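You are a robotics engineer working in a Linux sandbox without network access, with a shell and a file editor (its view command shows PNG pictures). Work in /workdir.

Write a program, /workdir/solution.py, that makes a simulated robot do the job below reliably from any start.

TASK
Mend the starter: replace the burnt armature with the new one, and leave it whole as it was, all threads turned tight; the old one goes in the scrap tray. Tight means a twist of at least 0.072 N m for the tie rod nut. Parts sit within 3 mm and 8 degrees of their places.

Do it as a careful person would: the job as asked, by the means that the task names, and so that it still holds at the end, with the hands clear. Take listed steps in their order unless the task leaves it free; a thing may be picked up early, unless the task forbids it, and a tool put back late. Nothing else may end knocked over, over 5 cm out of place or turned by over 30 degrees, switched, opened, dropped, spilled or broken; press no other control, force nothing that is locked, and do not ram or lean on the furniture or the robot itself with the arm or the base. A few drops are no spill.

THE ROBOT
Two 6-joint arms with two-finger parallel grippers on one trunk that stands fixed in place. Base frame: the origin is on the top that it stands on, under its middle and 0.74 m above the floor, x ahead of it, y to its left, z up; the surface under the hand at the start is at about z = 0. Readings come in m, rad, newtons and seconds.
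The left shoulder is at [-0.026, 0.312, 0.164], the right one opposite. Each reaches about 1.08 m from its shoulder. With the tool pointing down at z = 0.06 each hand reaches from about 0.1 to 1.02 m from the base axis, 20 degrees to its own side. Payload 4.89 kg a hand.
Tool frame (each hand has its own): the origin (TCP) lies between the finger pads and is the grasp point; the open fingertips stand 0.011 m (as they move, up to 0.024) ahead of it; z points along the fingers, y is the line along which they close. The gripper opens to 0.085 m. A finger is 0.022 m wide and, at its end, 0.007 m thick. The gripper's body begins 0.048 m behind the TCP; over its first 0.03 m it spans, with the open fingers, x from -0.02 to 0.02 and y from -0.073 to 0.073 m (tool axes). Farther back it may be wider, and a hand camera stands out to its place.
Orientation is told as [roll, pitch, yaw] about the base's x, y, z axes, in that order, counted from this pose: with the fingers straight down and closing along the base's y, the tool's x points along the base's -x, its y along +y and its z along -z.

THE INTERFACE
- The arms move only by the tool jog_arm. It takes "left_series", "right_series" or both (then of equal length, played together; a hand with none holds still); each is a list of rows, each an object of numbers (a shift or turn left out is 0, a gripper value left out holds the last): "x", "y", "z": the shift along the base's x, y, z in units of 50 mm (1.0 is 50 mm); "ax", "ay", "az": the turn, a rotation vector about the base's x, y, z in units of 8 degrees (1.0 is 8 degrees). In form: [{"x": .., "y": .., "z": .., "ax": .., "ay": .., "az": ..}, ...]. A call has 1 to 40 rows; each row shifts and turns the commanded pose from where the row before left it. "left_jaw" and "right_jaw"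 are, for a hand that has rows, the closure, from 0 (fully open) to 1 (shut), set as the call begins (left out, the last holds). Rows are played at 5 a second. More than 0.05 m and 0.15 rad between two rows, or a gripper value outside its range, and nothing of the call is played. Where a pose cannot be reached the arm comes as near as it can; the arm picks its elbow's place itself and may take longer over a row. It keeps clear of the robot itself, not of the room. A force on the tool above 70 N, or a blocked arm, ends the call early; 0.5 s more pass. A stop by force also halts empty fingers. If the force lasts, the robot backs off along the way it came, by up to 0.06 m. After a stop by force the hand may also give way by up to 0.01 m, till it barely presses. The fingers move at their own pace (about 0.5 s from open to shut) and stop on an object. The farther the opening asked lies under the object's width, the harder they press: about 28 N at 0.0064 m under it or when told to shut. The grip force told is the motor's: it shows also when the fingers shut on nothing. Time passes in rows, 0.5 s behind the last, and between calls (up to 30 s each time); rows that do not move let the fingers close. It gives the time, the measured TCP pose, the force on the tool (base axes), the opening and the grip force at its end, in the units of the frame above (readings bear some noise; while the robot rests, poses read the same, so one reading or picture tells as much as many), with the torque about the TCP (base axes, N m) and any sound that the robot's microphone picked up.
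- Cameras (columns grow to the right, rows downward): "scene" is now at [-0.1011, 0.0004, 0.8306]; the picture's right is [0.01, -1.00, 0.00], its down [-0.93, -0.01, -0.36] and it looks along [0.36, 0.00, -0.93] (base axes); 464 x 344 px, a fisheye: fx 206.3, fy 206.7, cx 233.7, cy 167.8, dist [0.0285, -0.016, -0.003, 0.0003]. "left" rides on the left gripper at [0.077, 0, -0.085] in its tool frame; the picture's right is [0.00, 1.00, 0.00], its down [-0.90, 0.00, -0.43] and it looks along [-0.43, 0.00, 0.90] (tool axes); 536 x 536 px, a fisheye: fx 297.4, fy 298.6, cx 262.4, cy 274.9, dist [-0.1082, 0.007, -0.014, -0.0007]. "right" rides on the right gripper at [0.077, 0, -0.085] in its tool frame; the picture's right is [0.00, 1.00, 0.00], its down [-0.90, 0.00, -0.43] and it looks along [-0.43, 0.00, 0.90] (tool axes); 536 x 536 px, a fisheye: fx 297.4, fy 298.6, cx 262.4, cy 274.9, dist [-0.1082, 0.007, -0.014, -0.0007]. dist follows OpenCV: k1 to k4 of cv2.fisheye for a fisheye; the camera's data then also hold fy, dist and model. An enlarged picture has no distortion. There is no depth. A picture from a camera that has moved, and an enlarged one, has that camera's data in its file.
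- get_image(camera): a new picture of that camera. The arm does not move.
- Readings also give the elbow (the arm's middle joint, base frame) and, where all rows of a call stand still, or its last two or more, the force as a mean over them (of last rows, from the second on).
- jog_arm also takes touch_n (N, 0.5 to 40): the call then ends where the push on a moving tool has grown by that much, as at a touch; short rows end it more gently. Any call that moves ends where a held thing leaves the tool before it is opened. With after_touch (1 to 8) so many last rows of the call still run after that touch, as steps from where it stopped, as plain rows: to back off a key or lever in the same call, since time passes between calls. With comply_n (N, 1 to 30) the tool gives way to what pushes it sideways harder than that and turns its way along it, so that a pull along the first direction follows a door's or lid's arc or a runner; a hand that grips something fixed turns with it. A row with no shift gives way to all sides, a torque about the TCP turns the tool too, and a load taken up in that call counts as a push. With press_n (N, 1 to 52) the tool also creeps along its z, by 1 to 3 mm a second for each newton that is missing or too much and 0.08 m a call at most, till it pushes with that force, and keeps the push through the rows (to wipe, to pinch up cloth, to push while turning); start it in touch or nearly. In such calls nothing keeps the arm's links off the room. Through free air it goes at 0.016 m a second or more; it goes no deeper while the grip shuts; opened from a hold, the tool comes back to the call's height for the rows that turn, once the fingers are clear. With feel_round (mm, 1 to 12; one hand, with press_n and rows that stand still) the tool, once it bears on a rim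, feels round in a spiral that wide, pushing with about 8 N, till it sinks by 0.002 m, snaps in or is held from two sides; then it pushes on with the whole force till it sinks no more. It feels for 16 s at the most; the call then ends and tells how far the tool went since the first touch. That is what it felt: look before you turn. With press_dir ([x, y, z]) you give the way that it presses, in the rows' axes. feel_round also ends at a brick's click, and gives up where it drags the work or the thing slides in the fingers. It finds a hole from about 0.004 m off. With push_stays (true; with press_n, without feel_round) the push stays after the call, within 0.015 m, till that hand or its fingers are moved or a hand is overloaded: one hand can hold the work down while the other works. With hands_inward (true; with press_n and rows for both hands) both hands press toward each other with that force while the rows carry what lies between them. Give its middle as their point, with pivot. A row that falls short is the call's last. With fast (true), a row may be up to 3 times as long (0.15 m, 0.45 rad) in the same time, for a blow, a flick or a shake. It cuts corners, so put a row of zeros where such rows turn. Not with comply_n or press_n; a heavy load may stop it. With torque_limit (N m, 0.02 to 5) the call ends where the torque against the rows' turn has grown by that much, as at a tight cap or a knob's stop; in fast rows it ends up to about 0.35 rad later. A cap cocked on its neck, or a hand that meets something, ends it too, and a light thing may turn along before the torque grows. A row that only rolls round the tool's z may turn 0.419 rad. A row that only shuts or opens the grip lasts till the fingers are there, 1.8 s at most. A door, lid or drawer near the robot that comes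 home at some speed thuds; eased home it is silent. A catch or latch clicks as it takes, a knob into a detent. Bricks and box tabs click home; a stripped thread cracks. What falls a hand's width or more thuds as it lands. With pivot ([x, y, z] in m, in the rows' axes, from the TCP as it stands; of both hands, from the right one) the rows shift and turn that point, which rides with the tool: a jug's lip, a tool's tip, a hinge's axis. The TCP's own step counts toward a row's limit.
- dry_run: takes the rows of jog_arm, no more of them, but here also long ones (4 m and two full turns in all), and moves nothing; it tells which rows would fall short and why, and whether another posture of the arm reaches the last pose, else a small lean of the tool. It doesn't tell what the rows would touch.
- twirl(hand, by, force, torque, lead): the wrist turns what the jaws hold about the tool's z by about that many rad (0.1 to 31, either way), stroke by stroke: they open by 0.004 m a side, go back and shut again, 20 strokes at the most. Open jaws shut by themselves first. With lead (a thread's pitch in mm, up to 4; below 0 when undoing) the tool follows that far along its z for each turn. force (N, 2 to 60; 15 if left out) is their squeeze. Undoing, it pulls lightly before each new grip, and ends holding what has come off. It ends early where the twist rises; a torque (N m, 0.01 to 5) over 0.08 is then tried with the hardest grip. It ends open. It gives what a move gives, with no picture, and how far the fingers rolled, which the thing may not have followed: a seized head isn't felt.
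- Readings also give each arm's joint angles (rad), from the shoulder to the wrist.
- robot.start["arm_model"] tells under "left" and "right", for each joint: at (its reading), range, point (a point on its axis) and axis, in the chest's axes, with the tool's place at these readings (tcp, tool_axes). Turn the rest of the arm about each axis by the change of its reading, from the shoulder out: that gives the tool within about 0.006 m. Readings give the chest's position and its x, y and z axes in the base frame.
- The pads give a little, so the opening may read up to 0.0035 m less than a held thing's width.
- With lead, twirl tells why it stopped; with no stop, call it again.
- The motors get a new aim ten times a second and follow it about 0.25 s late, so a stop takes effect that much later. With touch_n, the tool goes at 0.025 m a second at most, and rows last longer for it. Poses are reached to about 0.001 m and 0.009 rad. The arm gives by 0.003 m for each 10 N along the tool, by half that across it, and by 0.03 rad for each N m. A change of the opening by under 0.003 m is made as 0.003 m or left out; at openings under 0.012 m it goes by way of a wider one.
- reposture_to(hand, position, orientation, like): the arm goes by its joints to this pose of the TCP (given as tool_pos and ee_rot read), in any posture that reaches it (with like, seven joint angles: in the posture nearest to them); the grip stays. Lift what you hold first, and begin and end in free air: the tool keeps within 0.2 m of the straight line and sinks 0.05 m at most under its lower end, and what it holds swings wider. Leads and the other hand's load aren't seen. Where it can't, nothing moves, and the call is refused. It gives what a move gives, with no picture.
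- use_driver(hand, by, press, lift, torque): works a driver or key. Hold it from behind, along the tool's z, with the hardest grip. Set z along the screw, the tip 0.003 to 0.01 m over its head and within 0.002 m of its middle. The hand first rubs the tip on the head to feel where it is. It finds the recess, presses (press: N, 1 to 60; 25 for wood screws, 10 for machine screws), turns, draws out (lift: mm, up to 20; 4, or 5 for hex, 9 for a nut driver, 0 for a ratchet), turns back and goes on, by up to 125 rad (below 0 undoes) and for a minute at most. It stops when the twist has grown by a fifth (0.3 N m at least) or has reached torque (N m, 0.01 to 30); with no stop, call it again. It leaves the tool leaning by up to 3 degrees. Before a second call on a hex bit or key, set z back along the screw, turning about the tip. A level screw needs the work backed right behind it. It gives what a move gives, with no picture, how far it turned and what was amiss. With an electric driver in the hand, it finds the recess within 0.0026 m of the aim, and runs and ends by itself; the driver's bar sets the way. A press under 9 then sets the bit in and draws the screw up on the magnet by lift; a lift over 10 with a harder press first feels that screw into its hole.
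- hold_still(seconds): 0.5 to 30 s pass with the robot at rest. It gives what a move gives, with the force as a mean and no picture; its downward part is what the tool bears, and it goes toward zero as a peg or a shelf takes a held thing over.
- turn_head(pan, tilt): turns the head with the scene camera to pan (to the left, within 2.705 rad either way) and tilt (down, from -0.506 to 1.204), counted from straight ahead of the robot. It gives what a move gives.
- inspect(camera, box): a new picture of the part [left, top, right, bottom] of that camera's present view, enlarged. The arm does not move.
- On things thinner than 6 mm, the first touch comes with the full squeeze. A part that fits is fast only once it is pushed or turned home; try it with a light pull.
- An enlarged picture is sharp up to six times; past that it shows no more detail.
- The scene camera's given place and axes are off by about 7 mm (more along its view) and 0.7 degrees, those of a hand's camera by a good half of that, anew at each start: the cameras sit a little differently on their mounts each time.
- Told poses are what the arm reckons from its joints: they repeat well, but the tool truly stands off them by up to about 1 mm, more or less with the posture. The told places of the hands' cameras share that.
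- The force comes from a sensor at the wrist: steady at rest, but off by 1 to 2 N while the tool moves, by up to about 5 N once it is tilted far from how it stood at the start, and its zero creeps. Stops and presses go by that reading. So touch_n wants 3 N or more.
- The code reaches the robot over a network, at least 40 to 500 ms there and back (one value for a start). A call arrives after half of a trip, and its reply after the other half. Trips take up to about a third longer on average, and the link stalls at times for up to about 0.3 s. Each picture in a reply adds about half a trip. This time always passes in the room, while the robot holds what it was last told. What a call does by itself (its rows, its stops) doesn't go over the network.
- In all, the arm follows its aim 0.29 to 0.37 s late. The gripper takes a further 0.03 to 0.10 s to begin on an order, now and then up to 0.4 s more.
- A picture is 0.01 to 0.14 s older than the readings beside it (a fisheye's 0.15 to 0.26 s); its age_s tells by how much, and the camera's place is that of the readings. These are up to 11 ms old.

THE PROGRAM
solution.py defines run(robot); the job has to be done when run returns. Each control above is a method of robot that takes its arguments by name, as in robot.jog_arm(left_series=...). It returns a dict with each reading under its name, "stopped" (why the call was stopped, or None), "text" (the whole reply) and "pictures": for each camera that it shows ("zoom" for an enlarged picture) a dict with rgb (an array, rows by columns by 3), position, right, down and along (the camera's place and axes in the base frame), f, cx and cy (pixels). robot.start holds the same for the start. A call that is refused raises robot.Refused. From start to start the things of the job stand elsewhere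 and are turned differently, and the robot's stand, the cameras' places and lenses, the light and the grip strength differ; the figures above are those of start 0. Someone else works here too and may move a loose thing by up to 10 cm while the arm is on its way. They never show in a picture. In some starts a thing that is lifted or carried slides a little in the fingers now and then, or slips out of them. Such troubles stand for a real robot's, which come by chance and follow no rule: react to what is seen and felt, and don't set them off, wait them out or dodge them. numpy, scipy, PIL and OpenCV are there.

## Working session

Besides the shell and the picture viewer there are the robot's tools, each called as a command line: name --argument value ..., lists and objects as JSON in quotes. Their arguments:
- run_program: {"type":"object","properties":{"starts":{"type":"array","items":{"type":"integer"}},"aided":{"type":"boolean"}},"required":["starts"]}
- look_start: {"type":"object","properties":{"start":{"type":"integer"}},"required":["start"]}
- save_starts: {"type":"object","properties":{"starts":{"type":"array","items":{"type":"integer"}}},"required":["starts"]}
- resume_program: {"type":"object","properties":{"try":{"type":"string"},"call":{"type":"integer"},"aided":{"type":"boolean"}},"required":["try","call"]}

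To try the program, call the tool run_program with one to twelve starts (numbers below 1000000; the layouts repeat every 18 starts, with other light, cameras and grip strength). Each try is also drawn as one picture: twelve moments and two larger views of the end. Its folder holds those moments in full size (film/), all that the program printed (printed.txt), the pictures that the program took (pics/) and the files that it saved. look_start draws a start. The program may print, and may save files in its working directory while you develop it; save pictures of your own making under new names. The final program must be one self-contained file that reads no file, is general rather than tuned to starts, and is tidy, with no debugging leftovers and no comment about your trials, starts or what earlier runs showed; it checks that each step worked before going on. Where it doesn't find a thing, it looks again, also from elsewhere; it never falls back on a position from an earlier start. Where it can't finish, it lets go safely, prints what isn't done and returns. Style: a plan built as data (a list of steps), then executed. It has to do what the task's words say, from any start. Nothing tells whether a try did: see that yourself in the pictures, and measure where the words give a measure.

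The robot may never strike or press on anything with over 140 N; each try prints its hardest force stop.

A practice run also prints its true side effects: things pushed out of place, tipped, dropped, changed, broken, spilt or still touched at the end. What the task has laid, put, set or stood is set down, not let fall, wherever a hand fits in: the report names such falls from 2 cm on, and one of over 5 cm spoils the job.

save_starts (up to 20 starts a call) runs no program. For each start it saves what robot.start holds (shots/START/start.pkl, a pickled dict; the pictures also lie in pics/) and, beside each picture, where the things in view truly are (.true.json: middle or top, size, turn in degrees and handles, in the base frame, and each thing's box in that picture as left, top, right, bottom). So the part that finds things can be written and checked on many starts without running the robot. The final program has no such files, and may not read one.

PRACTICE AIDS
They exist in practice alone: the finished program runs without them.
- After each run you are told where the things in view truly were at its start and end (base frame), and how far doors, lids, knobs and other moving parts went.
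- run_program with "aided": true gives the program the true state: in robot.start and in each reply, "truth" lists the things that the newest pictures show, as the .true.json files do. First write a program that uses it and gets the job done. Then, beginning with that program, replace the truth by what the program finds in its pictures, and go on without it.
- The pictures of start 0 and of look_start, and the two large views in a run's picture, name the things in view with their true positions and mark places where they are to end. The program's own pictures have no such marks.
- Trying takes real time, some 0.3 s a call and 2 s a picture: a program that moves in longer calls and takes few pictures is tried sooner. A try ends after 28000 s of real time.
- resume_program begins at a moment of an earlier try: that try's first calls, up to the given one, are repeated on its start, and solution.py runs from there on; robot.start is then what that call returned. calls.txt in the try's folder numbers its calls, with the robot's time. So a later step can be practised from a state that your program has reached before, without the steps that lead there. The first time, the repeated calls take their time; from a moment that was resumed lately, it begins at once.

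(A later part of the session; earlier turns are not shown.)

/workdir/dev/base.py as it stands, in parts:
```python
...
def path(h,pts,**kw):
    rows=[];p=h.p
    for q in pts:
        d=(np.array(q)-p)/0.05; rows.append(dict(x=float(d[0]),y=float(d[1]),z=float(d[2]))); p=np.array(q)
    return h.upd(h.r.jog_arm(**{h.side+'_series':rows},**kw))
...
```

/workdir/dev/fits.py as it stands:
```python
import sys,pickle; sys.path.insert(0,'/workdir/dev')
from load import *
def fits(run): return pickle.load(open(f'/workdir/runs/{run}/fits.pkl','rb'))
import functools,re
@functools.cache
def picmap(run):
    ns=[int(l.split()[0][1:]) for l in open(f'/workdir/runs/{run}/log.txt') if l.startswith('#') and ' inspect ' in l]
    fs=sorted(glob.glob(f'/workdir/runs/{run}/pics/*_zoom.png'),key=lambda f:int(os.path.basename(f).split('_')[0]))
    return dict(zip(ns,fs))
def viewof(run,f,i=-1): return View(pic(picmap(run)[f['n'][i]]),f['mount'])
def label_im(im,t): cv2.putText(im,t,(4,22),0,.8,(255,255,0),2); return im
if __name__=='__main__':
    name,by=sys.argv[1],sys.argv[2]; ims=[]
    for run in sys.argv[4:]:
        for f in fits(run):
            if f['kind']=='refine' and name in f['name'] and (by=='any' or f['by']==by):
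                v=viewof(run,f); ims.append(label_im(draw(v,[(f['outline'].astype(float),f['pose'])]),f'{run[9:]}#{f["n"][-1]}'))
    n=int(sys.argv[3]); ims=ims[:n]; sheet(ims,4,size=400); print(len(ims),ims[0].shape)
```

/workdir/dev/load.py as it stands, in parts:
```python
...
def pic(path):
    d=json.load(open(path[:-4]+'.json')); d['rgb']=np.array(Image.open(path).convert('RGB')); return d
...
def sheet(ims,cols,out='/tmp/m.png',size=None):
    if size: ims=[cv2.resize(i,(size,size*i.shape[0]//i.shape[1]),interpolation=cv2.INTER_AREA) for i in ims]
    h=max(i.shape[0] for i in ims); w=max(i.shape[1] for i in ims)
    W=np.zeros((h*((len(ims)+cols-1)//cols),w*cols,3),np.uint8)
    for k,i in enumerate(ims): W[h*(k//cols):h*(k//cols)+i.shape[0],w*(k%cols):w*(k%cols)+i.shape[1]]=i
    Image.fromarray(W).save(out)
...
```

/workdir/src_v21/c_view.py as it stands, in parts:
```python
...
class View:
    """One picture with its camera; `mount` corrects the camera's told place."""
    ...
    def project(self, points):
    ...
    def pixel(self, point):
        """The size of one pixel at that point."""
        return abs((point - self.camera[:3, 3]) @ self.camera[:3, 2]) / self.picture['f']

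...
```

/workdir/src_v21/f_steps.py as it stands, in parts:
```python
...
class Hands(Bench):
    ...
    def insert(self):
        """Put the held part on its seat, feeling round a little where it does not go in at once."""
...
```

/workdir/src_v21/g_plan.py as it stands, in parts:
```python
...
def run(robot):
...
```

```bash
cd /workdir; python3 - <<'E'
import sys; sys.path.insert(0,'/workdir/dev')
from fits import *
ims=[]
def crop(run,n,pt,half,mount=None):
    v=View(pic(picmap(run)[n])); c=v.project(np.array(pt)).astype(int); r=int(half/v.pixel(np.array(pt)))
    if not (0<c[0]<535 and 0<c[1]<535): return None
    im=np.pad(v.rgb.astype(np.uint8),((r,r),(r,r),(0,0)))[c[1]:c[1]+2*r,c[0]:c[0]+2*r]; return label_im(cv2.resize(im,(380,380),interpolation=cv2.INTER_CUBIC),f'{run[9:]}#{n}')
for n in [n for n in picmap('027_start70') if 240<n<400]:
    im=crop('027_start70',n,(.225,-.351,.029),.07)
    if im is not None and len(ims)<4: ims.append(im)
for n in (411,415,439,463): 
    im=crop('027_start71',n,(.255,-.235,.11),.07)
    if im is not None: ims.append(im)
sheet(ims,4)
E
```

```text
(no output)
```

```bash
cd /workdir; ls; wc -l src/*; cat src/c_view.py
```

```text
build.sh
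dev
pics
runs
shots
solution.py
src
src_v16
src_v17
src_v18
src_v19
src_v20
src_v21
start0
   96 src/a_geom.py
  232 src/b_shapes.py
  180 src/c_view.py
  161 src/d_arm.py
  316 src/e_job.py
  326 src/f_steps.py
  191 src/g_plan.py
   73 src/z_debug.py
 1575 total


# ---------------------------------------------------------------- pictures

# Bounds on how much redder, yellower and brighter than the bench's wood a colour is, on a log scale.
COLOURS = {'wood': ((-0.07, -0.14, -9), (0.08, 0.2, 9)),
           'blue': ((-9, -9, -9), (-0.3, -0.55, 9)),
           'red': ((0.55, -0.8, -9), (9, -0.1, 9)),
           'copper': ((0.2, 0, -9), (1, 1.5, 9)),
           'pale': ((-0.3, -0.6, 0), (-0.09, -0.2, 9))}
WOOD = np.array([0.18, 0.36, 4.9])
CELL = 0.004
GROUND = np.stack(np.meshgrid(np.arange(0, 0.75, CELL), np.arange(-0.85, 0.25, CELL), indexing='ij'), -1)


class View:
    """One picture with its camera; `mount` corrects the camera's told place."""

    def __init__(self, picture, mount=np.zeros(6)):
        self.picture, self.mount = picture, mount
        self.rgb = np.asarray(picture['rgb'], np.float32)
        self.told = shift(*picture['position'])
        self.told[:3, :3] = np.transpose([picture[axis] for axis in ('right', 'down', 'along')])

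    @property
    def camera(self):
        return self.told @ nudge(self.mount)

    def project(self, points):
        camera, lens = self.camera, self.picture
        x, y, z = np.moveaxis((points - camera[:3, 3]) @ camera[:3, :3], -1, 0)
        if lens.get('model') == 'fisheye':
            radius = np.hypot(x, y) + 1e-12
            angle = np.minimum(np.arctan2(radius, z), 1.25)
            scale = angle * np.polyval([*lens['dist'][::-1], 1], angle ** 2) / radius
        else:
            scale = 1 / np.maximum(z, 1e-3)
        return np.stack([lens['cx'] + lens['f'] * scale * x, lens['cy'] + lens.get('fy', lens['f']) * scale * y], -1)

    def pixel(self, point):
        """The size of one pixel at that point."""
        return abs((point - self.camera[:3, 3]) @ self.camera[:3, 2]) / self.picture['f']

    def frame_round(self, points):
        """The square [left, top, right, bottom] of this picture that holds the points."""
        at, size = self.project(points), np.array(self.rgb.shape[1::-1]) - 1
        side = np.clip(np.ptp(at, axis=0).max(), size.min() / 6, size.min())
        corner = np.clip((at.min(0) + at.max(0) - side) / 2, 0, size - side)
        return [int(v) for v in (*corner, *(corner.astype(int) + int(side)))]

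    @cached_property
    def tint(self):
        """How much redder, yellower and brighter than the bench's wood each pixel is."""
        red, green, blue = np.moveaxis(np.log(cv2.blur(self.rgb, (3, 3)) + 8), -1, 0)
        tint = np.dstack([red - green, green - blue, green])
        woody = np.all(abs(tint - WOOD) < (0.1, 0.18, 9), -1)
        return tint - (np.median(tint[woody], 0) if woody.any() else WOOD)

    def shows(self, colour, points):
        """Which of a table of points lie in the picture and show that colour."""
        at, (low, high) = self.project(points).astype(np.float32), COLOURS[colour]
        tint = cv2.remap(self.tint, at, None, cv2.INTER_NEAREST, borderValue=[np.inf] * 3)
        return np.all((tint > low) & (tint < high), -1)

    def ground(self, colour, z=0.0):
        """Which cells of GROUND, raised to height z, show that colour."""
        return self.shows(colour, np.dstack([GROUND, np.full(GROUND.shape[:2], z)]))

    def patch(self, colour, z, allowed):
        """The middle of the largest patch of that colour in the allowed cells that stands on wood, or None."""
        mask, wood = self.ground(colour, z) & allowed, self.ground('wood', z)
        if colour != 'red':
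            mask &= ~binary_dilation(self.ground('red', z), iterations=3)
        patches, count = label(mask)
        best, middle = 3.0, None
        for cells in (patches == k for k in range(1, count + 1)):
            if cells.sum() > best:
                worth = cells.sum() * wood[binary_dilation(cells, iterations=8) & ~cells].mean()
                if worth > best:
                    best, middle = worth, (GROUND[cells].min(0) + GROUND[cells].max(0)) / 2
        return middle

    def edges(self, outline, pose):
        """Which of the outline's points show, where they lie in the picture, and their normals."""
        outline = moved(outline, pose)
        points, sight = outline[:, :3], self.camera[:3, 3] - outline[:, :3]
        at = self.project(points)
        shown = np.sum(outline[:, 6:] * sight, 1) >= 0
        shown &= abs(np.sum(outline[:, 3:6] * sight, 1)) < 0.94 * norm(sight, axis=1)
        shown &= np.all((at > 4) & (at < np.array(self.rgb.shape[1::-1]) - 5), 1)
        tangent = self.project(points + 1e-4 * outline[:, 3:6]) - at
        return shown, at, tangent[:, ::-1] * [1, -1] / (norm(tangent, axis=1)[:, None] + 1e-12)

    def edge_field(self, blur):
        """Per pixel, the doubled angle of the edge there, as a vector of length 0 to 1."""
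        image = cv2.GaussianBlur(np.log(self.rgb + 25), (0, 0), blur)
        gx, gy = (cv2.Sobel(image, -1, *axes) * blur / 8 for axes in ((1, 0), (0, 1)))
        strength = np.sum(gx ** 2 + gy ** 2, -1) + 0.05 ** 2
        return np.dstack([np.sum(gx ** 2 - gy ** 2, -1), np.sum(2 * gx * gy, -1)]) / strength[..., None]

    def nearest_edges(self, at, normal, reach):
        """How far along each normal the clearest edge lies, and how clear it is (0 to 1)."""
        steps = spread(reach + 1.5, 0.5)
        line = at[:, None] + steps[:, None] * normal[:, None]
        image = cv2.GaussianBlur(self.rgb, (0, 0), 0.9)
        colour = np.dstack([map_coordinates(image[..., c], [line[..., 1], line[..., 0]], order=1, mode='nearest')
                            for c in range(3)])
        slope = norm(colour[:, 4:] - colour[:, :-4], axis=-1) / (colour.mean((1, 2))[:, None] + 25)
        left, middle, right = slope[:, :-2], slope[:, 1:-1], slope[:, 2:]
        where = steps[3:-3] + 0.25 * (right - left) / np.maximum(2 * middle - left - right, 1e-9)
        clear = np.where((middle > left) & (middle >= right), middle ** 2 / (middle ** 2 + 0.15 ** 2), 0)
        best = np.arange(len(at)), np.argmax(clear * np.exp(-(steps[3:-3] / reach) ** 2), 1)
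        return np.where(clear[best] > 0, where[best], 0), clear[best]


def largest(mask):
    """The largest patch of a mask."""
    patches, _ = label(mask)
    return mask & (patches == np.argmax(np.bincount(patches[mask], minlength=1)))


def search(view, outline, poses, radius, step, odds=None):
    """Slide the outline level from each of the poses; the best pose and its score (0 to 1). `odds` weighs the slides."""
    field = view.edge_field(max(1.0, 0.6 * step / view.pixel(apply(poses[0], outline[:, :3]).mean(0))))
    line = spread(radius, step)
    grid = np.array([(x, y, 0) for x, y in product(line, line) if np.hypot(x, y) <= radius + step / 2])
    weights = odds(grid) if odds else np.ones(len(grid))
    outline = outline[::max(1, round(step / SPACING))]
    best, best_score, best_worth = poses[0], 0.0, 0.0
    for pose in poses:
        shown, _, normal = view.edges(outline, pose)
        if shown.sum() < 8:
            continue
        nx, ny = normal[shown].T
        doubled = np.c_[nx ** 2 - ny ** 2, 2 * nx * ny]
        points = apply(pose, outline[shown, :3])
        seen = (cv2.remap(field, view.project(points + slides[:, None]).astype(np.float32), None, cv2.INTER_LINEAR)
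                for slides in np.array_split(grid, 1 + len(grid) // 2000))
        scores = np.concatenate([np.mean(np.sum(edges * doubled, -1), -1) for edges in seen])
        k = np.argmax(scores * weights)
        if scores[k] * weights[k] > best_worth:
            best, best_score, best_worth = shift(*grid[k]) @ pose, float(scores[k]), scores[k] * weights[k]
    return best, best_score


def refine(views, outline, pose, give, mount_give=(0,) * 6, reaches=(4, 3, 2, 1.5, 1.5)):
    """Pull the outline onto the edges in the views, by robust least squares.

    `give` and `mount_give` say how far the pose and the views' mount may be off, axis by axis.
    """
    give = np.r_[give, mount_give]
    free, mount = np.flatnonzero(give), views[0].mount
    unit = np.eye(len(free))

    def placed(change):
        full = np.zeros(12)
        full[free] = change * give[free]
        for each in views:
            each.mount = mount + full[6:]
        return pose @ nudge(full[:6])

    change = np.zeros(len(free))
    for reach in reaches:
        rows = []
        for view in views:
            shown, at, normal = view.edges(outline, placed(change))
            at, normal, points = at[shown], normal[shown], outline[shown, :3]
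            if shown.any():
                found = view.nearest_edges(at, normal, reach)
                moves = [view.project(apply(placed(change + 1e-3 * axis), points)) - at for axis in unit]
                rows.append((1e3 * np.sum(moves * normal[None], -1).T, *found))
        if not rows:
            break
        slope, gap, clear = map(np.concatenate, zip(*rows))
        step = np.zeros(len(free))
        for _ in range(6):
            weight = clear / (1 + ((gap - slope @ step) / (0.35 * reach)) ** 2) ** 2 / 4
            step = np.linalg.solve(slope.T * weight @ slope + unit, slope.T * weight @ gap - change)
        change = change + step
    return placed(change)
```

```bash
cd /workdir; cat src/e_job.py
```

```text
# ---------------------------------------------------------------- the work place

CRUISE = ROD_TOP + 0.016    # nothing that the hand carries goes across lower than this
ROOM = 0.02                 # a gap that counts as ample
NO_ROOM = -0.008            # the gap at which the balls round the arm are more than generous
SELF_GAP = 0.018            # what the robot keeps between its own parts
YAWS = np.arange(8) * FULL / 8
# Where the hand stands over the starter to set up its camera: quarter turns, and offsets to choose from.
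STANDS = ((0, [0.08]), (0, [0]), (1, [0.08, 0.04, 0]), (2, [0]), (2, [0.08, 0.04]), (3, [0.08, 0.04, 0]))


class Bench:
    """The robot at its bench: what it knows of the things there, and how it gets about and looks."""

    def __init__(self, robot):
        self.robot = robot
        self.arms = [Arm(robot, 'left', [shift(0.35, 0.15, 0.4)]),
                     Arm(robot, 'right', [shift(0.33, -0.33, 0.65), frame((0.13, -0.12, 0.69), 0.9)])]
        self.arm = self.worker = None               # the arm that is out, and the one that suits the starter
        self.held = self.hold = None                # the part in the jaws, and its pose in the hand's frame
        self.wood = self.wall = self.leaflets = None
        self.surroundings = None                    # the view from above of the part that is to be taken
        self.pans = cycle((-0.6, -0.9, -0.3))
        parts = [nut('first nut', ROD), nut('second nut', -ROD), end_cover(), brush_plate(),
                 armature('burnt armature'), armature('new armature', colour='copper', place='loose')]
        self.parts = {part.name: part for part in parts}
        self.starter = Thing('starter', self.starter_outline(), 0.06, ROD_TOP, HALF, 'blue')
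        self.tray = scrap_tray()

    def other(self, arm):
        return self.arms[arm is self.arms[0]]

    def parts_in(self, *places):
        return [part for part in self.parts.values() if part.place in places]

    def starter_outline(self):
        """The starter as it looks from above with the parts that are on it now."""
        on = {part.name: part for part in self.parts_in('starter')}
        top = on.get('end cover') or on.get('brush plate')
        return np.vstack([BASE_PLATE, moved(top.outline, top.seat) if top else CASE_RIM,
                          *(moved(ROD_END, shift(x)) for x in (ROD, -ROD))])

    @property
    def hang(self):
        """How far the fingers, or what they hold, reach under the TCP."""
        return self.held.hang if self.held else TIPS

    # -- keeping clear

    def posts(self):
        """Upright cylinders (x, y, radius, height) round what stands on the bench."""
        posts = [(*self.starter.pose[:2, 3], 0.03, 0.132)]
        posts += [(*apply(self.starter.pose, (x, 0, 0))[:2], 0.01, ROD_TOP) for x in (ROD, -ROD)]
        for part in self.parts_in('loose'):
            radius, height = (part.reach, 2 * part.radius) if part.lying else (part.radius + 0.1 * part.height, part.height)
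            posts.append((*part.middle[:2], radius, part.level + height))
        return np.array(posts)

    def to_leaflets(self, points):
        """How far each point is from the leaflets, which lean back from their front edges."""
        x, y, z = points.T[..., None]
        before = 0.9 * (self.leaflets[:, 0] + 0.5 * z - x)
        return np.hypot(before.clip(0), y - self.leaflets[:, 1]).min(1, initial=1.0)

    def gap(self, arm, pose, posts, at):
        """The least gap round the arm, up to ROOM; the hand may come close to the posts `at` its work."""
        links = arm.links(pose)
        if links is None or abs(arm.wrist_turn(pose)) > 2.85:
            return -1.0
        hand, forearm = np.c_[apply(pose, HAND_BALLS[:, :3]), HAND_BALLS[:, 3]], np.vstack(links[3:])
        # The arm stays over the small things that lie about, and over taller ones away from the work.
        for balls, clutter in (hand[-3:], 0.015), (forearm, 0.05):
            away = norm(balls[:, :2] - self.starter.pose[:2, 3], axis=1) + balls[:, 3] > 0.5
            if np.any(balls[:, 2] - balls[:, 3] < np.where(away, 0.2, clutter)):
                return -1.0
        others = (norm(posts[:, :2] - at[:2], axis=1) > posts[:, 2] + 0.012) | (posts[:, 3] > at[2] + 0.05)
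        resting = self.other(arm).resting_links
        own = min(between(hand, np.vstack([*links[:2], arm.pedestal, resting])), between(forearm, resting)) - SELF_GAP
        gaps = [ROOM, own]
        for balls, things in ((links.reshape(-1, 4), posts), (hand, posts[others])):
            x, y, z, radius = balls.T[..., None]
            beside = np.hypot(x - things[:, 0], y - things[:, 1]) - things[:, 2]
            gaps += [np.min(np.hypot(beside.clip(0), (z - things[:, 3]).clip(0)) - radius, initial=ROOM),
                     np.min(y - radius - self.wall), np.min(self.to_leaflets(balls[:, :3]) - balls[:, 3])]
        return min(gaps)

    def above(self, pose, hang=0.0):
        """The pose raised until what hangs from the hand is at cruising height."""
        return self.arm.within_reach(shift(z=max(0.0, CRUISE + max(hang, self.hang) - pose[2, 3])) @ pose)

    def room(self, way, posts, hang=0.0):
        """The least gap round the arm in some poses in a row, and on its way there."""
        arm, at, room = self.arm, apply(way[0], -PAD * UP), ROOM
        for pose in way:
            room = min(room, self.gap(arm, pose, posts, at))
            if room < NO_ROOM:
                return room
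        top = self.above(way[0], hang)
        down, across = (top, *arm.line(top, way[0], 0.06, 1.0)), arm.line(self.above(arm.pose), top, 0.1, 1.0)
        return min(room, *(self.gap(arm, pose, posts, at) for pose in down),
                   *(self.gap(arm, pose, posts, at) + ROOM / 2 for pose in across))

    def passable(self, way, hang=0.0):
        """Whether the robot itself agrees to some poses in a row, and to the way there."""
        stops = way[::-1][::1 + len(way) // 7][::-1]
        return self.arm.can_go(self.above(self.arm.pose), self.above(way[0], hang), way[0], *stops)

    def ranked(self, ways, hang, enough, drawback):
        """The ways with enough room as they come; then the others by room, an upright hand and an easy wrist."""
        posts, rated = self.posts(), []
        for way in ways:
            room = self.room(way, posts, hang)
            if room > enough:
                yield way
            elif room > NO_ROOM:
                strain = 0.012 * np.mean([lean_of(pose) for pose in way]) + 0.0004 * abs(self.arm.wrist_turn(way[0]))
                rated.append((strain + drawback(way[0]) - room, way))
        yield from (way for _, way in sorted(rated, key=lambda pair: pair[0]))

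    def best(self, ways, what, hang=0.0, enough=np.inf, drawback=lambda pose: 0.0):
        """The best of the ways that is passable."""
        for way in islice(self.ranked(ways, hang, enough, drawback), 30):
            if self.passable(way, hang):
                return way
        raise Cramped(f'the {self.arm.side} arm has no room to {what}')

    def travel(self, goal, opening=None):
        """Up, across at cruising height and down to the goal."""
        for stop, jaws in (self.above(self.arm.pose), None), (self.above(goal), opening), (goal, None):
            if jaws or not np.allclose(stop[:3, 3], self.arm.pose[:3, 3], atol=0.002) \
                    or not np.allclose(stop, self.arm.pose, atol=0.02):
                self.arm.go(stop, opening=jaws, stride=0.03 if self.held else 0.04)

    def use(self, arm):
        """Send the arm that is out to rest and bring out this one, or none."""
        if self.arm not in (arm, None):
            for stop in self.above(self.arm.pose, 0.12), *self.arm.way_to_rest:
                self.arm.go(stop)
        if arm not in (self.arm, None):
            for stop in arm.way_to_rest[-2::-1]:
                arm.go(stop)
        self.arm = arm
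        if arm and arm.mount is None:
            self.calibrate()

    # -- looking

    def overview(self):
        """The bench from the head camera, with both arms out of the way."""
        arm = self.arm
        self.use(None)
        self.robot.turn_head(pan=next(self.pans), tilt=1.1)
        whole = View(self.robot.get_image(camera='scene')['pictures']['scene'])
        area = np.array(list(product((0.05, 0.6), (-0.72, 0.1), [0])))
        view = View(self.robot.inspect(camera='scene', box=whole.frame_round(area))['pictures']['zoom'])
        self.use(arm)
        return view

    def look(self, points, margin, level=0.0, yaws=YAWS):
        """A picture of the points, with the camera as straight over them as the arm allows."""
        level, middle = max(level, CRUISE + self.hang + 0.005), (np.min(points, 0) + np.max(points, 0)) / 2
        ways = [[frame(middle[:2], yaw, lean) @ shift(0.08, 0, level / np.cos(lean) + 0.08 * np.tan(lean))]
                for yaw, lean in product(yaws, LEANS)]
        self.travel(self.best(ways, 'look there')[0])
        return self.arm.picture(points, margin)

    def spot(self, view, thing, within=np.inf):
        """Place a thing roughly by its colour, within that distance of where it was; whether it shows."""
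        near = norm(GROUND - thing.middle[:2], axis=-1) < within
        middle = view.patch(thing.colour, {'blue': 0.01, 'red': 0.025, 'copper': 0.055}[thing.colour], near)
        if middle is not None:
            thing.pose, thing.lost = frame(middle, yaw_of(thing.pose)), True
        return middle is not None

    def stances(self, thing, place, step, tilt=0.0):
        """All the ways in which the thing may rest at that place and pitch."""
        if tilt == QUARTER:
            yaws = np.arange(0, FULL, 3 * step / thing.height)
        elif thing.period:
            count = 2 + int(thing.period * thing.radius / step / 1.5)
            yaws = yaw_of(thing.pose) + np.linspace(-0.5, 0.5, count) * thing.period
        else:
            yaws = [yaw_of(self.arm.pose)]
        return [thing.resting(place, yaw, tilt) for yaw in yaws]

    def footing(self, view, thing, places):
        """Less than 1 for a small thing at places low down and off the wood, where bolts and holes look like it."""
        wood = uniform_filter(view.ground('wood').astype(float), 9)
        share = map_coordinates(wood, (places[:, :2] - GROUND[0, 0]).T / CELL, order=1)
        return np.where((places[:, 2] < 0.05) & thing.small, np.minimum(0.55 + 0.7 * share, 1), 1)

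    def odds(self, view, thing, places, decoys):
        """How likely the thing is at each of the places: more so near where it was, and not where others are."""
        taken = [(decoy, 0.006) for decoy in decoys]
        taken += [(bolt, 0.01) for bolt in apply(self.starter.pose, BOLTS) if thing.small]
        for other in self.parts.values():
            if other is not thing and thing.tilts and (other.threaded or other.place != 'starter'):
                middle = apply(self.starter.pose, other.seat[:3, 3]) if other.place == 'starter' else other.middle
                taken.append((middle, min(thing.reach, other.reach)))
        vacant = np.all([self.to_leaflets(places * (1, 1, 0)) > 0.01,
                         *(norm((places - middle)[:, :2], axis=1) > radius for middle, radius in taken)], 0)
        return vacant * self.footing(view, thing, places) / (1 + 2 * norm((places - thing.middle)[:, :2], axis=1))

    def match(self, view, thing, pose, radius, lifts=(0.0,), turn=0.06):
        """The pose near the given one at which the thing's outline fits the picture, and its score."""
        if on_its_side(pose):
            turns = spread(max(turn, 0.12 * thing.small), 0.02)
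        else:
            turns = spread(turn, 0.001 / thing.radius) if thing.period else [yaw_of(self.arm.pose) - yaw_of(pose)]
        middle = shift(*apply(pose, UP * thing.height / 2))
        poses = [middle @ frame(UP * lift, yaw) @ inv(middle) @ pose for yaw, lift in product(turns, lifts)]
        return search(view, thing.outline_at(pose), poses, radius, 0.0007)

    def identify(self, view, thing, sites, step, decoys=()):
        """The thing's likeliest pose, any way up, round any of the sites (place, radius); and its score."""
        found, give = [(-np.inf, thing.pose, 0.0)], 0.003 if thing.tilts and not thing.small else 0.0
        for (place, radius), tilt in product(sites, (0.0, *thing.tilts)):
            stances = self.stances(thing, place, step, tilt)
            outline = thing.outline_at(stances[0])
            pose, score = search(view, outline, stances, radius, step,
                                 lambda slides: self.odds(view, thing, place + slides, decoys))
            if score > SURE:
                odds = self.odds(view, thing, apply(pose, [UP * thing.height / 2]), decoys)[0]
                pose, score = self.match(view, thing, pose, step, spread(give, 0.003))
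                worth = (odds * score - 0.7 * SURE) * np.sqrt(view.edges(outline, pose)[0].sum())
                found.append((worth, pose, score))
        return max(found, key=lambda each: each[0])[1:]

    def hunt(self, thing, attempt, decoys):
        """A wide look for a thing round where it was; later attempts look from elsewhere. Whether it shows."""
        perches = thing.perches if norm(thing.middle[:2] - self.starter.pose[:2, 3]) < 0.06 else ()
        centre = thing.middle[:2] + 0.14 * around(4)[attempt % 4] * (attempt > 3)
        try:
            view = self.look([(*centre, 0)], 0.13, level=0.27)
        except Cramped:
            if attempt <= 3:
                raise
            return False
        places = [centre] if attempt == 1 else [centre, *(centre + 0.115 * around(6))]
        if thing.colour and attempt != 2 and self.spot(view, thing, 0.2 if attempt <= 3 else np.inf):
            places = [thing.middle[:2]]
        sites = [(np.r_[place, 0], 0.07) for place in places] + [(apply(self.starter.pose, UP * z), 0.05) for z in perches]
        thing.pose, score = self.identify(view, thing, sites, np.clip(thing.reach / 20, 0.001, 0.003), decoys)
        return score > SURE

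    def examine(self, thing, yaws):
        """A close look at where the thing is thought to be: the score, the pose and the picture."""
        if thing.lost and thing.tilts:
            view = self.look([thing.middle], thing.reach + 0.012, yaws=yaws)
            sites = [(np.r_[thing.middle[:2], thing.level + lift], 0.008) for lift in ([0] if thing.small else (0.003, 0.01))]
            pose, score = self.identify(view, thing, sites, 0.001)
        else:
            view = self.look(thing.points, 0.022, yaws=yaws)
            pose, score = self.match(view, thing, thing.pose, 0.008, turn=min(0.05 + 0.004 / thing.radius, 0.55))
        seen = replace(thing, pose=pose)
        score *= self.footing(view, thing, seen.middle[None])[0]
        return score, refine([view], thing.outline_at(pose), pose, seen.freedom), view

    def find(self, thing):
        """See from above exactly where a thing is, and which way up; the picture."""
        self.starter.outline = self.starter_outline()
        last, decoys, sightings = thing.pose, [], [(0.0, None, None)]
        for attempt in range(int(thing.lost), 8):
            if attempt == 3 and thing.colour and not self.held and self.spot(self.overview(), thing):
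                last = thing.pose
            if not attempt or self.hunt(thing, attempt, decoys):
                sightings.append(self.examine(thing, yaw_of(thing.pose) + (YAWS[::4] if thing is self.starter else YAWS)))
                if sightings[-1][0] > thing.clear:
                    break
                decoys += [thing.middle] * bool(attempt)
            thing.pose, thing.lost = last, True
        score, pose, view = max(sightings, key=lambda each: each[0])
        if score < SURE:
            raise Trouble(f'the {thing.name} is not to be seen')
        thing.pose, thing.lost = pose, False
        return view

    def calibrate(self):
        """Learn how the working hand's camera sits, by looking at the starter from all round."""
        arm, starter = self.arm, self.starter
        starter.outline = self.starter_outline()
        if starter.lost:
            view = self.look(starter.points, 0.06, level=0.27)
            stances = [shift(z=z) @ pose for z in spread(0.01, 0.01)
                       for pose in self.stances(starter, starter.middle[:2], 0.003)]
            rough, score = search(view, starter.outline, stances, 0.04, 0.003)
            if score < SURE:
                raise Trouble('the starter is not to be seen')
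            starter.pose = frame(rough[:2, 3], yaw_of(rough))
        stands = [[starter.pose @ frame(yaw=turn * QUARTER) @ shift(x, 0, 0.19) for x in offsets]
                  for turn, offsets in STANDS]
        views, rows, tops = [], [0.1 * np.eye(2, 5)], [0.1 * starter.pose[:2, 3]]
        for poses in sorted(stands, key=lambda poses: arm.wrist_turn(poses[0])):
            poses = [pose for pose in poses if self.room([pose], self.posts()) > 0.005 and self.passable([pose])]
            if not poses:
                continue
            self.travel(poses[0], opening=0.085)
            view = arm.picture(starter.points, 0.025)
            poses = [shift(z=z) @ starter.pose for z in spread(0.02, 0.004)]
            pose, _ = search(view, starter.outline, poses, 0.024, 0.002)
            pose, score = self.match(view, starter, pose, 0.003, spread(0.004, 0.001))
            if score > SURE:
                pose = refine([view], starter.outline, pose, (0.002,) * 3 + (0.01, 0.01, 0.03))
                views.append(view)
                rows.append(np.c_[np.eye(3)[:, :2], -view.told[:3, :3]])
                tops.append(apply(pose, 0.13 * UP) - 0.13 * UP)
        if len(views) < 2 + starter.lost:
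            starter.lost = True
            raise Cramped(f'the {arm.side} camera has too few views of the starter')
        solution = np.linalg.lstsq(np.vstack(rows), np.concatenate(tops), rcond=None)[0]
        views[0].mount = np.r_[solution[2:], 0, 0, 0]
        pose = refine(views, starter.outline, frame(solution[:2], yaw_of(starter.pose)),
                      (0.005, 0.005, 0, 0.001, 0.001, 0.05), (0.004,) * 3 + (0.01,) * 3, (8, 6, 4, 3, 2, 1.5, 1.5))
        arm.mount, starter.pose, starter.lost = views[0].mount, frame(pose[:2, 3], yaw_of(pose)), False
```

```bash
cd /workdir; cat src/f_steps.py
```

```text
# ---------------------------------------------------------------- handling the parts

HOVER = 0.035       # how far over a grip the hand stops for a last look
TRAY_FLOOR = 0.004


class Hands(Bench):
    """Taking, carrying and putting down."""

    def drawback(self, part, grip):
        """What counts against a grip: being like a failed one, things under the fingers, or not being square."""
        pads, ground, view = grip @ shift(z=-PAD), part.footprints(grip), self.surroundings
        snags = sum(1 + (apart(pads, snag @ shift(z=-PAD)) < 0.003)
                    for snag in part.snags if abs(wrap(yaw_of(grip) - yaw_of(snag), HALF)) < 0.3)
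        blocked = 1 - np.mean(view.shows('wood', ground) | view.shows('blue', ground) & (part.level > 0.005))
        blocked = blocked + 0.5 if blocked > 0.025 and grip[2, 3] < 0.05 else 0
        off_centre = norm(pads[:2, 3] - part.middle[:2])
        askew = part.period >= QUARTER and abs(grip[:3, 1] @ part.pose[:3, 1]) < 0.9
        lean = 0 if part.tilt else lean_of(grip)
        return 0.025 * snags + 0.1 * blocked + 2 * off_centre + 0.03 * askew + 0.02 * lean

    def choose(self, part, ways):
        return self.best(ways, f'take the {part.name}', part.hang, drawback=partial(self.drawback, part))

    def sight(self, part, ways=Part.grips):
        """Bring the open jaws over a part and see exactly how it sits."""
        seated = part.place == 'starter'
        self.surroundings = self.find(self.starter if seated else part)
        if seated:
            part.pose = self.starter.pose @ part.seat
        self.travel(shift(z=HOVER) @ self.choose(part, ways(part))[0], part.span + part.play)
        if seated and not part.threaded:
            return
        views = self.surroundings, self.arm.picture(part.points, 0.016)
        radius, lifts = (0.0, np.arange(-0.001, 0.015, 0.0007)) if seated else (0.004 if part.small else 0.002, spread(0.014, 0.001))
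        turn = part.period / 2 if part.threaded and not part.lying else 0.06
        pose, score = self.match(views[1], part, part.pose, radius, lifts, turn)
        if part.small and not seated:
            flipped = self.match(views[1], part, part.pose @ frame(UP * part.height, roll=HALF), radius, lifts, turn)
            pose, score = flipped if flipped[1] > 1.2 * score else (pose, score)
        if score < SURE:
            part.place, part.lost = 'loose', True
            raise Trouble(f'the {part.name} is no longer there')
        if seated:
            part.pose = refine(views[1:], part.outline, pose, (0, 0, 0.001, 0, 0, 0.1))
            return
        # Along this line of sight, the part is where the view from above crosses it, or else right on the bench.
        seen = replace(part, pose=pose)
        ray = seen.middle - views[1].camera[:3, 3]
        ray /= ray[2]
        rise = (part.middle - seen.middle)[:2] @ ray[:2] / (ray[:2] @ ray[:2] + 0.02)
        rise = rise if seen.level + rise > 0.004 else -seen.level
        part.pose = refine(views, part.outline_at(pose), shift(*rise * ray) @ pose, part.freedom)

    def straddle(self, part, ways=Part.grips):
        """Lower the open jaws round the part that was just sighted; the way that they go on."""
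        arm, way = self.arm, self.choose(part, ways(part))
        grip, hover = way[0], shift(z=HOVER) @ way[0]
        if not np.allclose(hover, arm.pose, atol=0.6):
            self.travel(hover)
        arm.line_up(hover, -PAD * UP)
        touched = arm.move(arm.at_height(grip[2, 3]), stride=0.003, touch_n=5)
        short = (arm.pose - grip)[2, 3]
        if short > (part.radius / 2 if part.lying else 0.004):
            part.snags += (grip,)
            raise Trouble(f'the fingers met something on their way to the {part.name}')
        arm.line_up(shift(z=short + 0.0015) @ grip if touched or short > 0.0015 else grip, -PAD * UP)
        return way

    def unscrew(self, nut):
        """Turn a nut until it comes off its rod and stays in the jaws."""
        for _ in range(6):
            self.sight(nut)
            self.straddle(nut)
            self.arm.do('twirl', hand=self.arm.side, by=-31, force=20, torque=1.0, lead=-1.0)
            if self.arm.holding:
                nut.pose[2, 3] = self.arm.pose[2, 3] - PAD - nut.grip
                return
        raise Trouble(f'the {nut.name} does not come off')

    def grasp(self, part, z):
        """Close the jaws on the part between them, note how it sits there, and lift the hand to height z."""
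        arm, place = self.arm, part.place
        arm.jaws(0 if part.threaded or part.tilt else part.span - 0.0045 - 0.001 * part.weight)
        if not self.has(part):
            part.place, part.lost, part.snags = 'loose', True, (*part.snags, arm.pose)
            raise Trouble(f'the jaws missed the {part.name}')
        start = arm.pose
        hold = inv(start) @ part.pose
        pitch = frame(pitch=pitch_of(hold))
        yaw = yaw_of(pitch.T @ hold)
        yaw = yaw - part.period * round(wrap(yaw, HALF) / part.period) if part.period >= QUARTER else 0
        self.hold = shift(hold[0, 3], 0, hold[2, 3]) @ pitch @ frame(yaw=yaw)
        self.held, part.place, part.pose, part.snags = part, 'hand', start @ self.hold, ()
        if arm.move(arm.within_reach(arm.at_height(z)), stride=0.004, touch_n=5 + part.weight) and arm.holding:
            arm.move(start, stride=0.002, touch_n=5 + part.weight)
            self.release(place)
            part.lost, part.perches = True, ()
            raise Trouble(f'the {part.name} sticks')
        self.check_grip()

    def take(self, part):
        """Get the part into the jaws, whichever way up it is, and lift it clear."""
        if part.threaded and part.place == 'starter':
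            self.unscrew(part)
        else:
            self.sight(part)
            self.straddle(part)
        self.grasp(part, max(CRUISE + part.hang, self.arm.pose[2, 3] + 0.01))

    def has(self, part):
        """Whether the jaws hold something as wide as the part."""
        return self.arm.holding and -0.0035 < self.arm.read('grip_width') - part.span < 0.001 + 0.08 * part.span

    def check_grip(self):
        if not self.has(self.held):
            raise Trouble(f'the {self.held.name} has slipped')

    def check_hold(self):
        """See whether the held part has slid or turned in the jaws; too little of a nut shows there to tell."""
        arm, part = self.arm, self.held
        if part.threaded:
            return self.check_grip()
        pads, outline = arm.pose @ shift(z=-PAD), moved(part.outline, shift(z=PAD) @ self.hold)
        view = arm.picture(apply(pads, outline[:, :3]), 0.016)
        self.check_grip()
        turn = 0.3 if part.period >= QUARTER else 0.0
        slips = product(np.arange(-0.01, 0.003, 0.002), spread(0.21, 0.03))
        found, _ = search(view, outline, [pads @ frame(UP * z, pitch=pitch) for z, pitch in slips], 0.004, 0.0013)
        turns = product(spread(turn, 0.02), spread(0.015, 0.015))
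        found, _ = search(view, outline, [found @ frame((), *angles) for angles in turns], 0.001, 0.001)
        found = refine([view], outline, found, (0.002, 0.001, 0.002, 0, 0.03, turn / 6))
        (shown, before, _), (_, after, _) = (view.edges(outline, pose) for pose in (pads, found))
        moved_by = norm(after - before, axis=1)[shown].max(initial=0) * view.pixel(pads[:3, 3])
        old, new = (search(view, outline, [pose], 0, 0.001)[1] for pose in (pads, found))
        if moved_by > 0.0015 and new > max(SURE, 1.1 * old):
            # The picture tells little along its line of sight, and a part does not slide upward.
            ray = found[:3, 3] - view.camera[:3, 3]
            found = shift(*ray / ray[2] * min(0.0, (pads - found)[2, 3])) @ found
            self.hold = inv(arm.pose) @ found @ shift(z=PAD) @ self.hold

    def lower(self, goal):
        """Bring the held part straight down till it bears; how far over the goal the hand is then."""
        arm = self.arm
        stopped = arm.move(arm.at_height(goal[2, 3] - 0.014), stride=0.001, touch_n=4 + self.held.weight)
        self.check_grip()
        if not stopped:
            raise Trouble(f'nothing bears the {self.held.name}')
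        return (arm.pose - goal)[2, 3]

    def leave(self, place):
        """Note that the held part is out of the jaws, under where it was."""
        part = self.held
        part.pose = self.arm.pose @ self.hold
        part.pose, part.place, self.held = part.resting(part.middle[:2], yaw_of(part.pose), part.tilt), place, None

    def release(self, place):
        """Open the jaws where the part has come to rest, and rise."""
        self.leave(place)
        self.arm.jaws(self.arm.read('grip_width') + 0.014)
        self.arm.go(self.above(self.arm.pose), stride=0.01)

    def descend(self, pose, gap):
        """Carry the held part to that gap over the pose, feeling for anything in the way."""
        arm, part = self.arm, self.held
        self.travel(self.above(pose @ inv(self.hold)))
        self.check_hold()
        goal = shift(z=gap) @ pose @ inv(self.hold)
        arm.line_up(self.above(goal), self.hold[:3, 3])
        if arm.move(goal, stride=0.004, touch_n=4 + part.weight):
            self.check_grip()
            raise Trouble(f'the {part.name} met something on its way down')

    def on_site(self, part, site):
        """The part's pose on a site, the same way up as it was; the site's yaw is that of the hand."""
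        return site @ part.resting((0, 0), yaw_of(self.hold), part.tilt)

    def put_down(self, site, place):
        pose = self.on_site(self.held, site)
        self.descend(pose, 0.02)
        if self.lower(pose @ inv(self.hold)) > 0.012:
            raise Trouble(f'something is under the {self.held.name}')
        self.release(place)

    def put_back(self):
        """Lower a part that is still held where it was taken, till it bears, and let go."""
        if self.held:
            start = self.held.pose @ inv(self.hold)
            self.travel(self.above(start))
            self.lower(start)
            self.release('loose')

    def ways_down(self, part, site, turning):
        """The ways to put a part on a site and, if it is for turning, to go on and do that there."""
        there = replace(part, pose=self.on_site(part, site))
        down = there.pose @ inv(self.hold)
        return [[down, shift(z=CRUISE) @ way[0], *way] for way in there.turnings()] if turning else [[down]]

    def bare_site(self, part, cramped=()):
        """Where a part can be put: on bare bench between the arms, leaving the wide places free.

        Given the places that were too cramped for turning it, a site elsewhere that has room for that.
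        """
        middle, loose = self.starter.pose[:2, 3] * (0.9, 0.6), self.parts_in('loose')
        turns = YAWS[[0, 1, 7, 2, 6, 3, 5, 4]] if cramped else YAWS[[0, 2, 6, 4]]
        for margin in np.linspace(0.015, 0.005, 8):
            need = max(part.reach if part.lying else part.radius, (part.span + part.play) / 2, 0.018) + margin
            room = distance_transform_edt(self.wood) * CELL
            for other in self.starter, *loose:
                room = np.minimum(room, norm(GROUND - other.middle[:2], axis=-1) - max(other.radius, other.height / 2))
            for place in cramped:
                room[norm(GROUND - place, axis=-1) < 0.025] = 0
            spots, room = (table[::3, ::3][room[::3, ::3] > need] for table in (GROUND, room))
            crowding = sum((0.14 - norm(spots - other.middle[:2], axis=1)).clip(0) for other in loose if other.colour)
            crowding += sum((0.2 - norm(spots - arm.shoulder[:2], axis=1)).clip(0) for arm in self.arms)
            spots = spots[np.argsort(norm(spots - middle, axis=1) + 3 * room + 3 * crowding)[:200]]
            sites = (frame(spot, self.arm.swing(frame(spot)) + turn) for spot, turn in product(spots, turns))
            with suppress(Cramped):
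                ways = (way for site in sites for way in self.ways_down(part, site, bool(cramped)))
                way = self.best(ways, '', part.hang, 0.7 * ROOM)
                site = frame(apply(way[0] @ self.hold, UP * part.height / 2)[:2], yaw_of(way[0]))
                view = self.look([site[:3, 3]], 0.1, yaws=yaw_of(site) + YAWS)
                for other in loose:
                    if other.colour:
                        self.spot(view, other, 0.13)
                distance = norm(GROUND - site[:2, 3], axis=-1)
                bare = view.ground('wood')[distance < need - 0.005].mean() > 0.975
                if bare and self.room(way, self.posts()) > NO_ROOM:
                    return site
                self.wood &= distance > 0.006
        raise Cramped(f'the {self.arm.side} arm finds no bare spot for the {part.name}')

    def set_aside(self, part):
        """Put a part on bare bench; for one that is on the starter, the site is found before it is taken."""
        if part.place == 'loose':
            self.take(part)
        if part.place == 'starter':
            self.hold = shift(z=-part.hang)
        site = self.bare_site(part)
        if part.place == 'starter':
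            self.take(part)
        self.put_down(site, 'loose')

    def turn_over(self, part):
        """Give a fallen part one turn toward upright, where it lies."""
        self.sight(part, Part.turnings)
        if not part.tilt:
            return
        _, lifted, turned, end = self.straddle(part, Part.turnings)
        self.grasp(part, lifted[2, 3])
        self.arm.go(turned, stride=0.01)
        self.lower(end)
        self.release('loose')
        part.lost = True

    def stand_up(self, part):
        """Turn a loose part until it is the right way up, moving it to where there is room for that."""
        cramped = []
        for _ in range(6):
            self.find(part)
            if not part.tilt:
                return
            try:
                self.turn_over(part)
            except Cramped:
                cramped.append(part.middle[:2])
                self.take(part)
                self.put_down(self.bare_site(part, cramped), 'loose')
        raise Trouble(f'the {part.name} does not stand up')

    def starter_has_moved(self):
        """Whether the end of the base plate that shows beside the hand is off its known place."""
        pose = self.starter.pose
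        near = BASE_PLATE[BASE_PLATE[:, 0] * (pose[:3, 0] @ self.arm.pose[:3, 0]) < 0]
        found, score = search(self.arm.picture(apply(pose, near[:, :3])), near, [pose], 0.008, 0.0007)
        return score < SURE or apart(found, pose) > 0.002

    def insert(self):
        """Put the held part on its seat, feeling round a little where it does not go in at once."""
        arm, part, starter = self.arm, self.held, self.starter
        gap = part.entry - part.seat[2, 3]
        ways = [[starter.pose @ part.seat @ frame(UP * z, turn) @ inv(self.hold) for z in (0, gap)] for turn in (0, HALF)]
        goal = self.best(ways, f'put the {part.name} on', enough=ROOM / 2 if part.period >= QUARTER else np.inf)[0]
        seat = inv(starter.pose) @ goal @ self.hold
        self.travel(self.above(goal))
        if self.starter_has_moved():
            self.find(starter)
        self.descend(starter.pose @ seat, gap)
        for offset in ((0, 0), *(0.0009 * around(6)), *(0.0018 * around(8))):
            goal = shift(*offset) @ starter.pose @ seat @ inv(self.hold)
            arm.line_up(shift(z=gap) @ goal, self.hold[:3, 3])
            if self.lower(goal) < part.leeway:
                return self.release('starter')
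            arm.go(arm.at_height(goal[2, 3] + gap), stride=0.004)
            self.check_hold()
        raise Trouble(f'the {part.name} does not go home')

    def lay_in_tray(self):
        """Put the held armature in the tray on its side; if it is upright, lower it about its foot."""
        arm, part = self.arm, self.held
        self.find(self.tray)
        headings = np.add.outer((0, HALF), spread(0.5, 0.25)).ravel()
        if part.lying:
            sites = [self.tray.pose @ frame(UP * TRAY_FLOOR, heading) for heading in headings]
            way = self.best([[self.on_site(part, site) @ inv(self.hold)] for site in sites], 'reach into the tray')
            return self.put_down(frame(sites[0][:3, 3], yaw_of(way[0])), 'tray')
        slant = np.radians(np.linspace(14, 87, 24))
        heights = np.maximum(part.grip * np.cos(slant) + 0.004 * np.sin(slant),
                             (part.grip - 0.0325) * np.cos(slant) + part.radius * np.sin(slant)) + TRAY_FLOOR + 0.0015
        runs = part.grip * (np.sin(slant.clip(0, np.radians(62))) - np.sin(slant[0])) - 0.012
        ways = [[self.tray.pose @ frame(yaw=heading) @ frame((run, 0, height), facing, lean * np.cos(facing)) @ shift(z=PAD)
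                 for run, height, lean in zip(runs, heights, np.radians(np.linspace(*leans, len(slant))))]
                for heading, facing, *leans in product(headings, (0, HALF), (30, 42), (0, 12, 24, 36))]
        way = self.best(ways, 'reach into the tray')
        self.travel(shift(z=0.06) @ way[0])
        arm.move(shift(z=0.012) @ way[0], stride=0.004, touch_n=5)
        if not arm.move(shift(z=-0.03) @ way[0], stride=0.001, touch_n=3) or not arm.holding:
            raise Trouble(f'the {part.name} did not meet the floor of the tray')
        pads = apply(arm.pose, -PAD * UP)[2]
        way = [shift(z=min(0.0, pads - height)) @ pose for pose, height in zip(way, heights)]
        if arm.move(*way, stride=0.003, touch_n=15) and arm.pose[2, 3] > way[-1][2, 3] + 0.008:
            raise Trouble(f'the {part.name} does not lie down')
        self.release('tray')
        part.pose = part.resting(self.tray.pose[:3, 3], yaw_of(part.pose), QUARTER)
```

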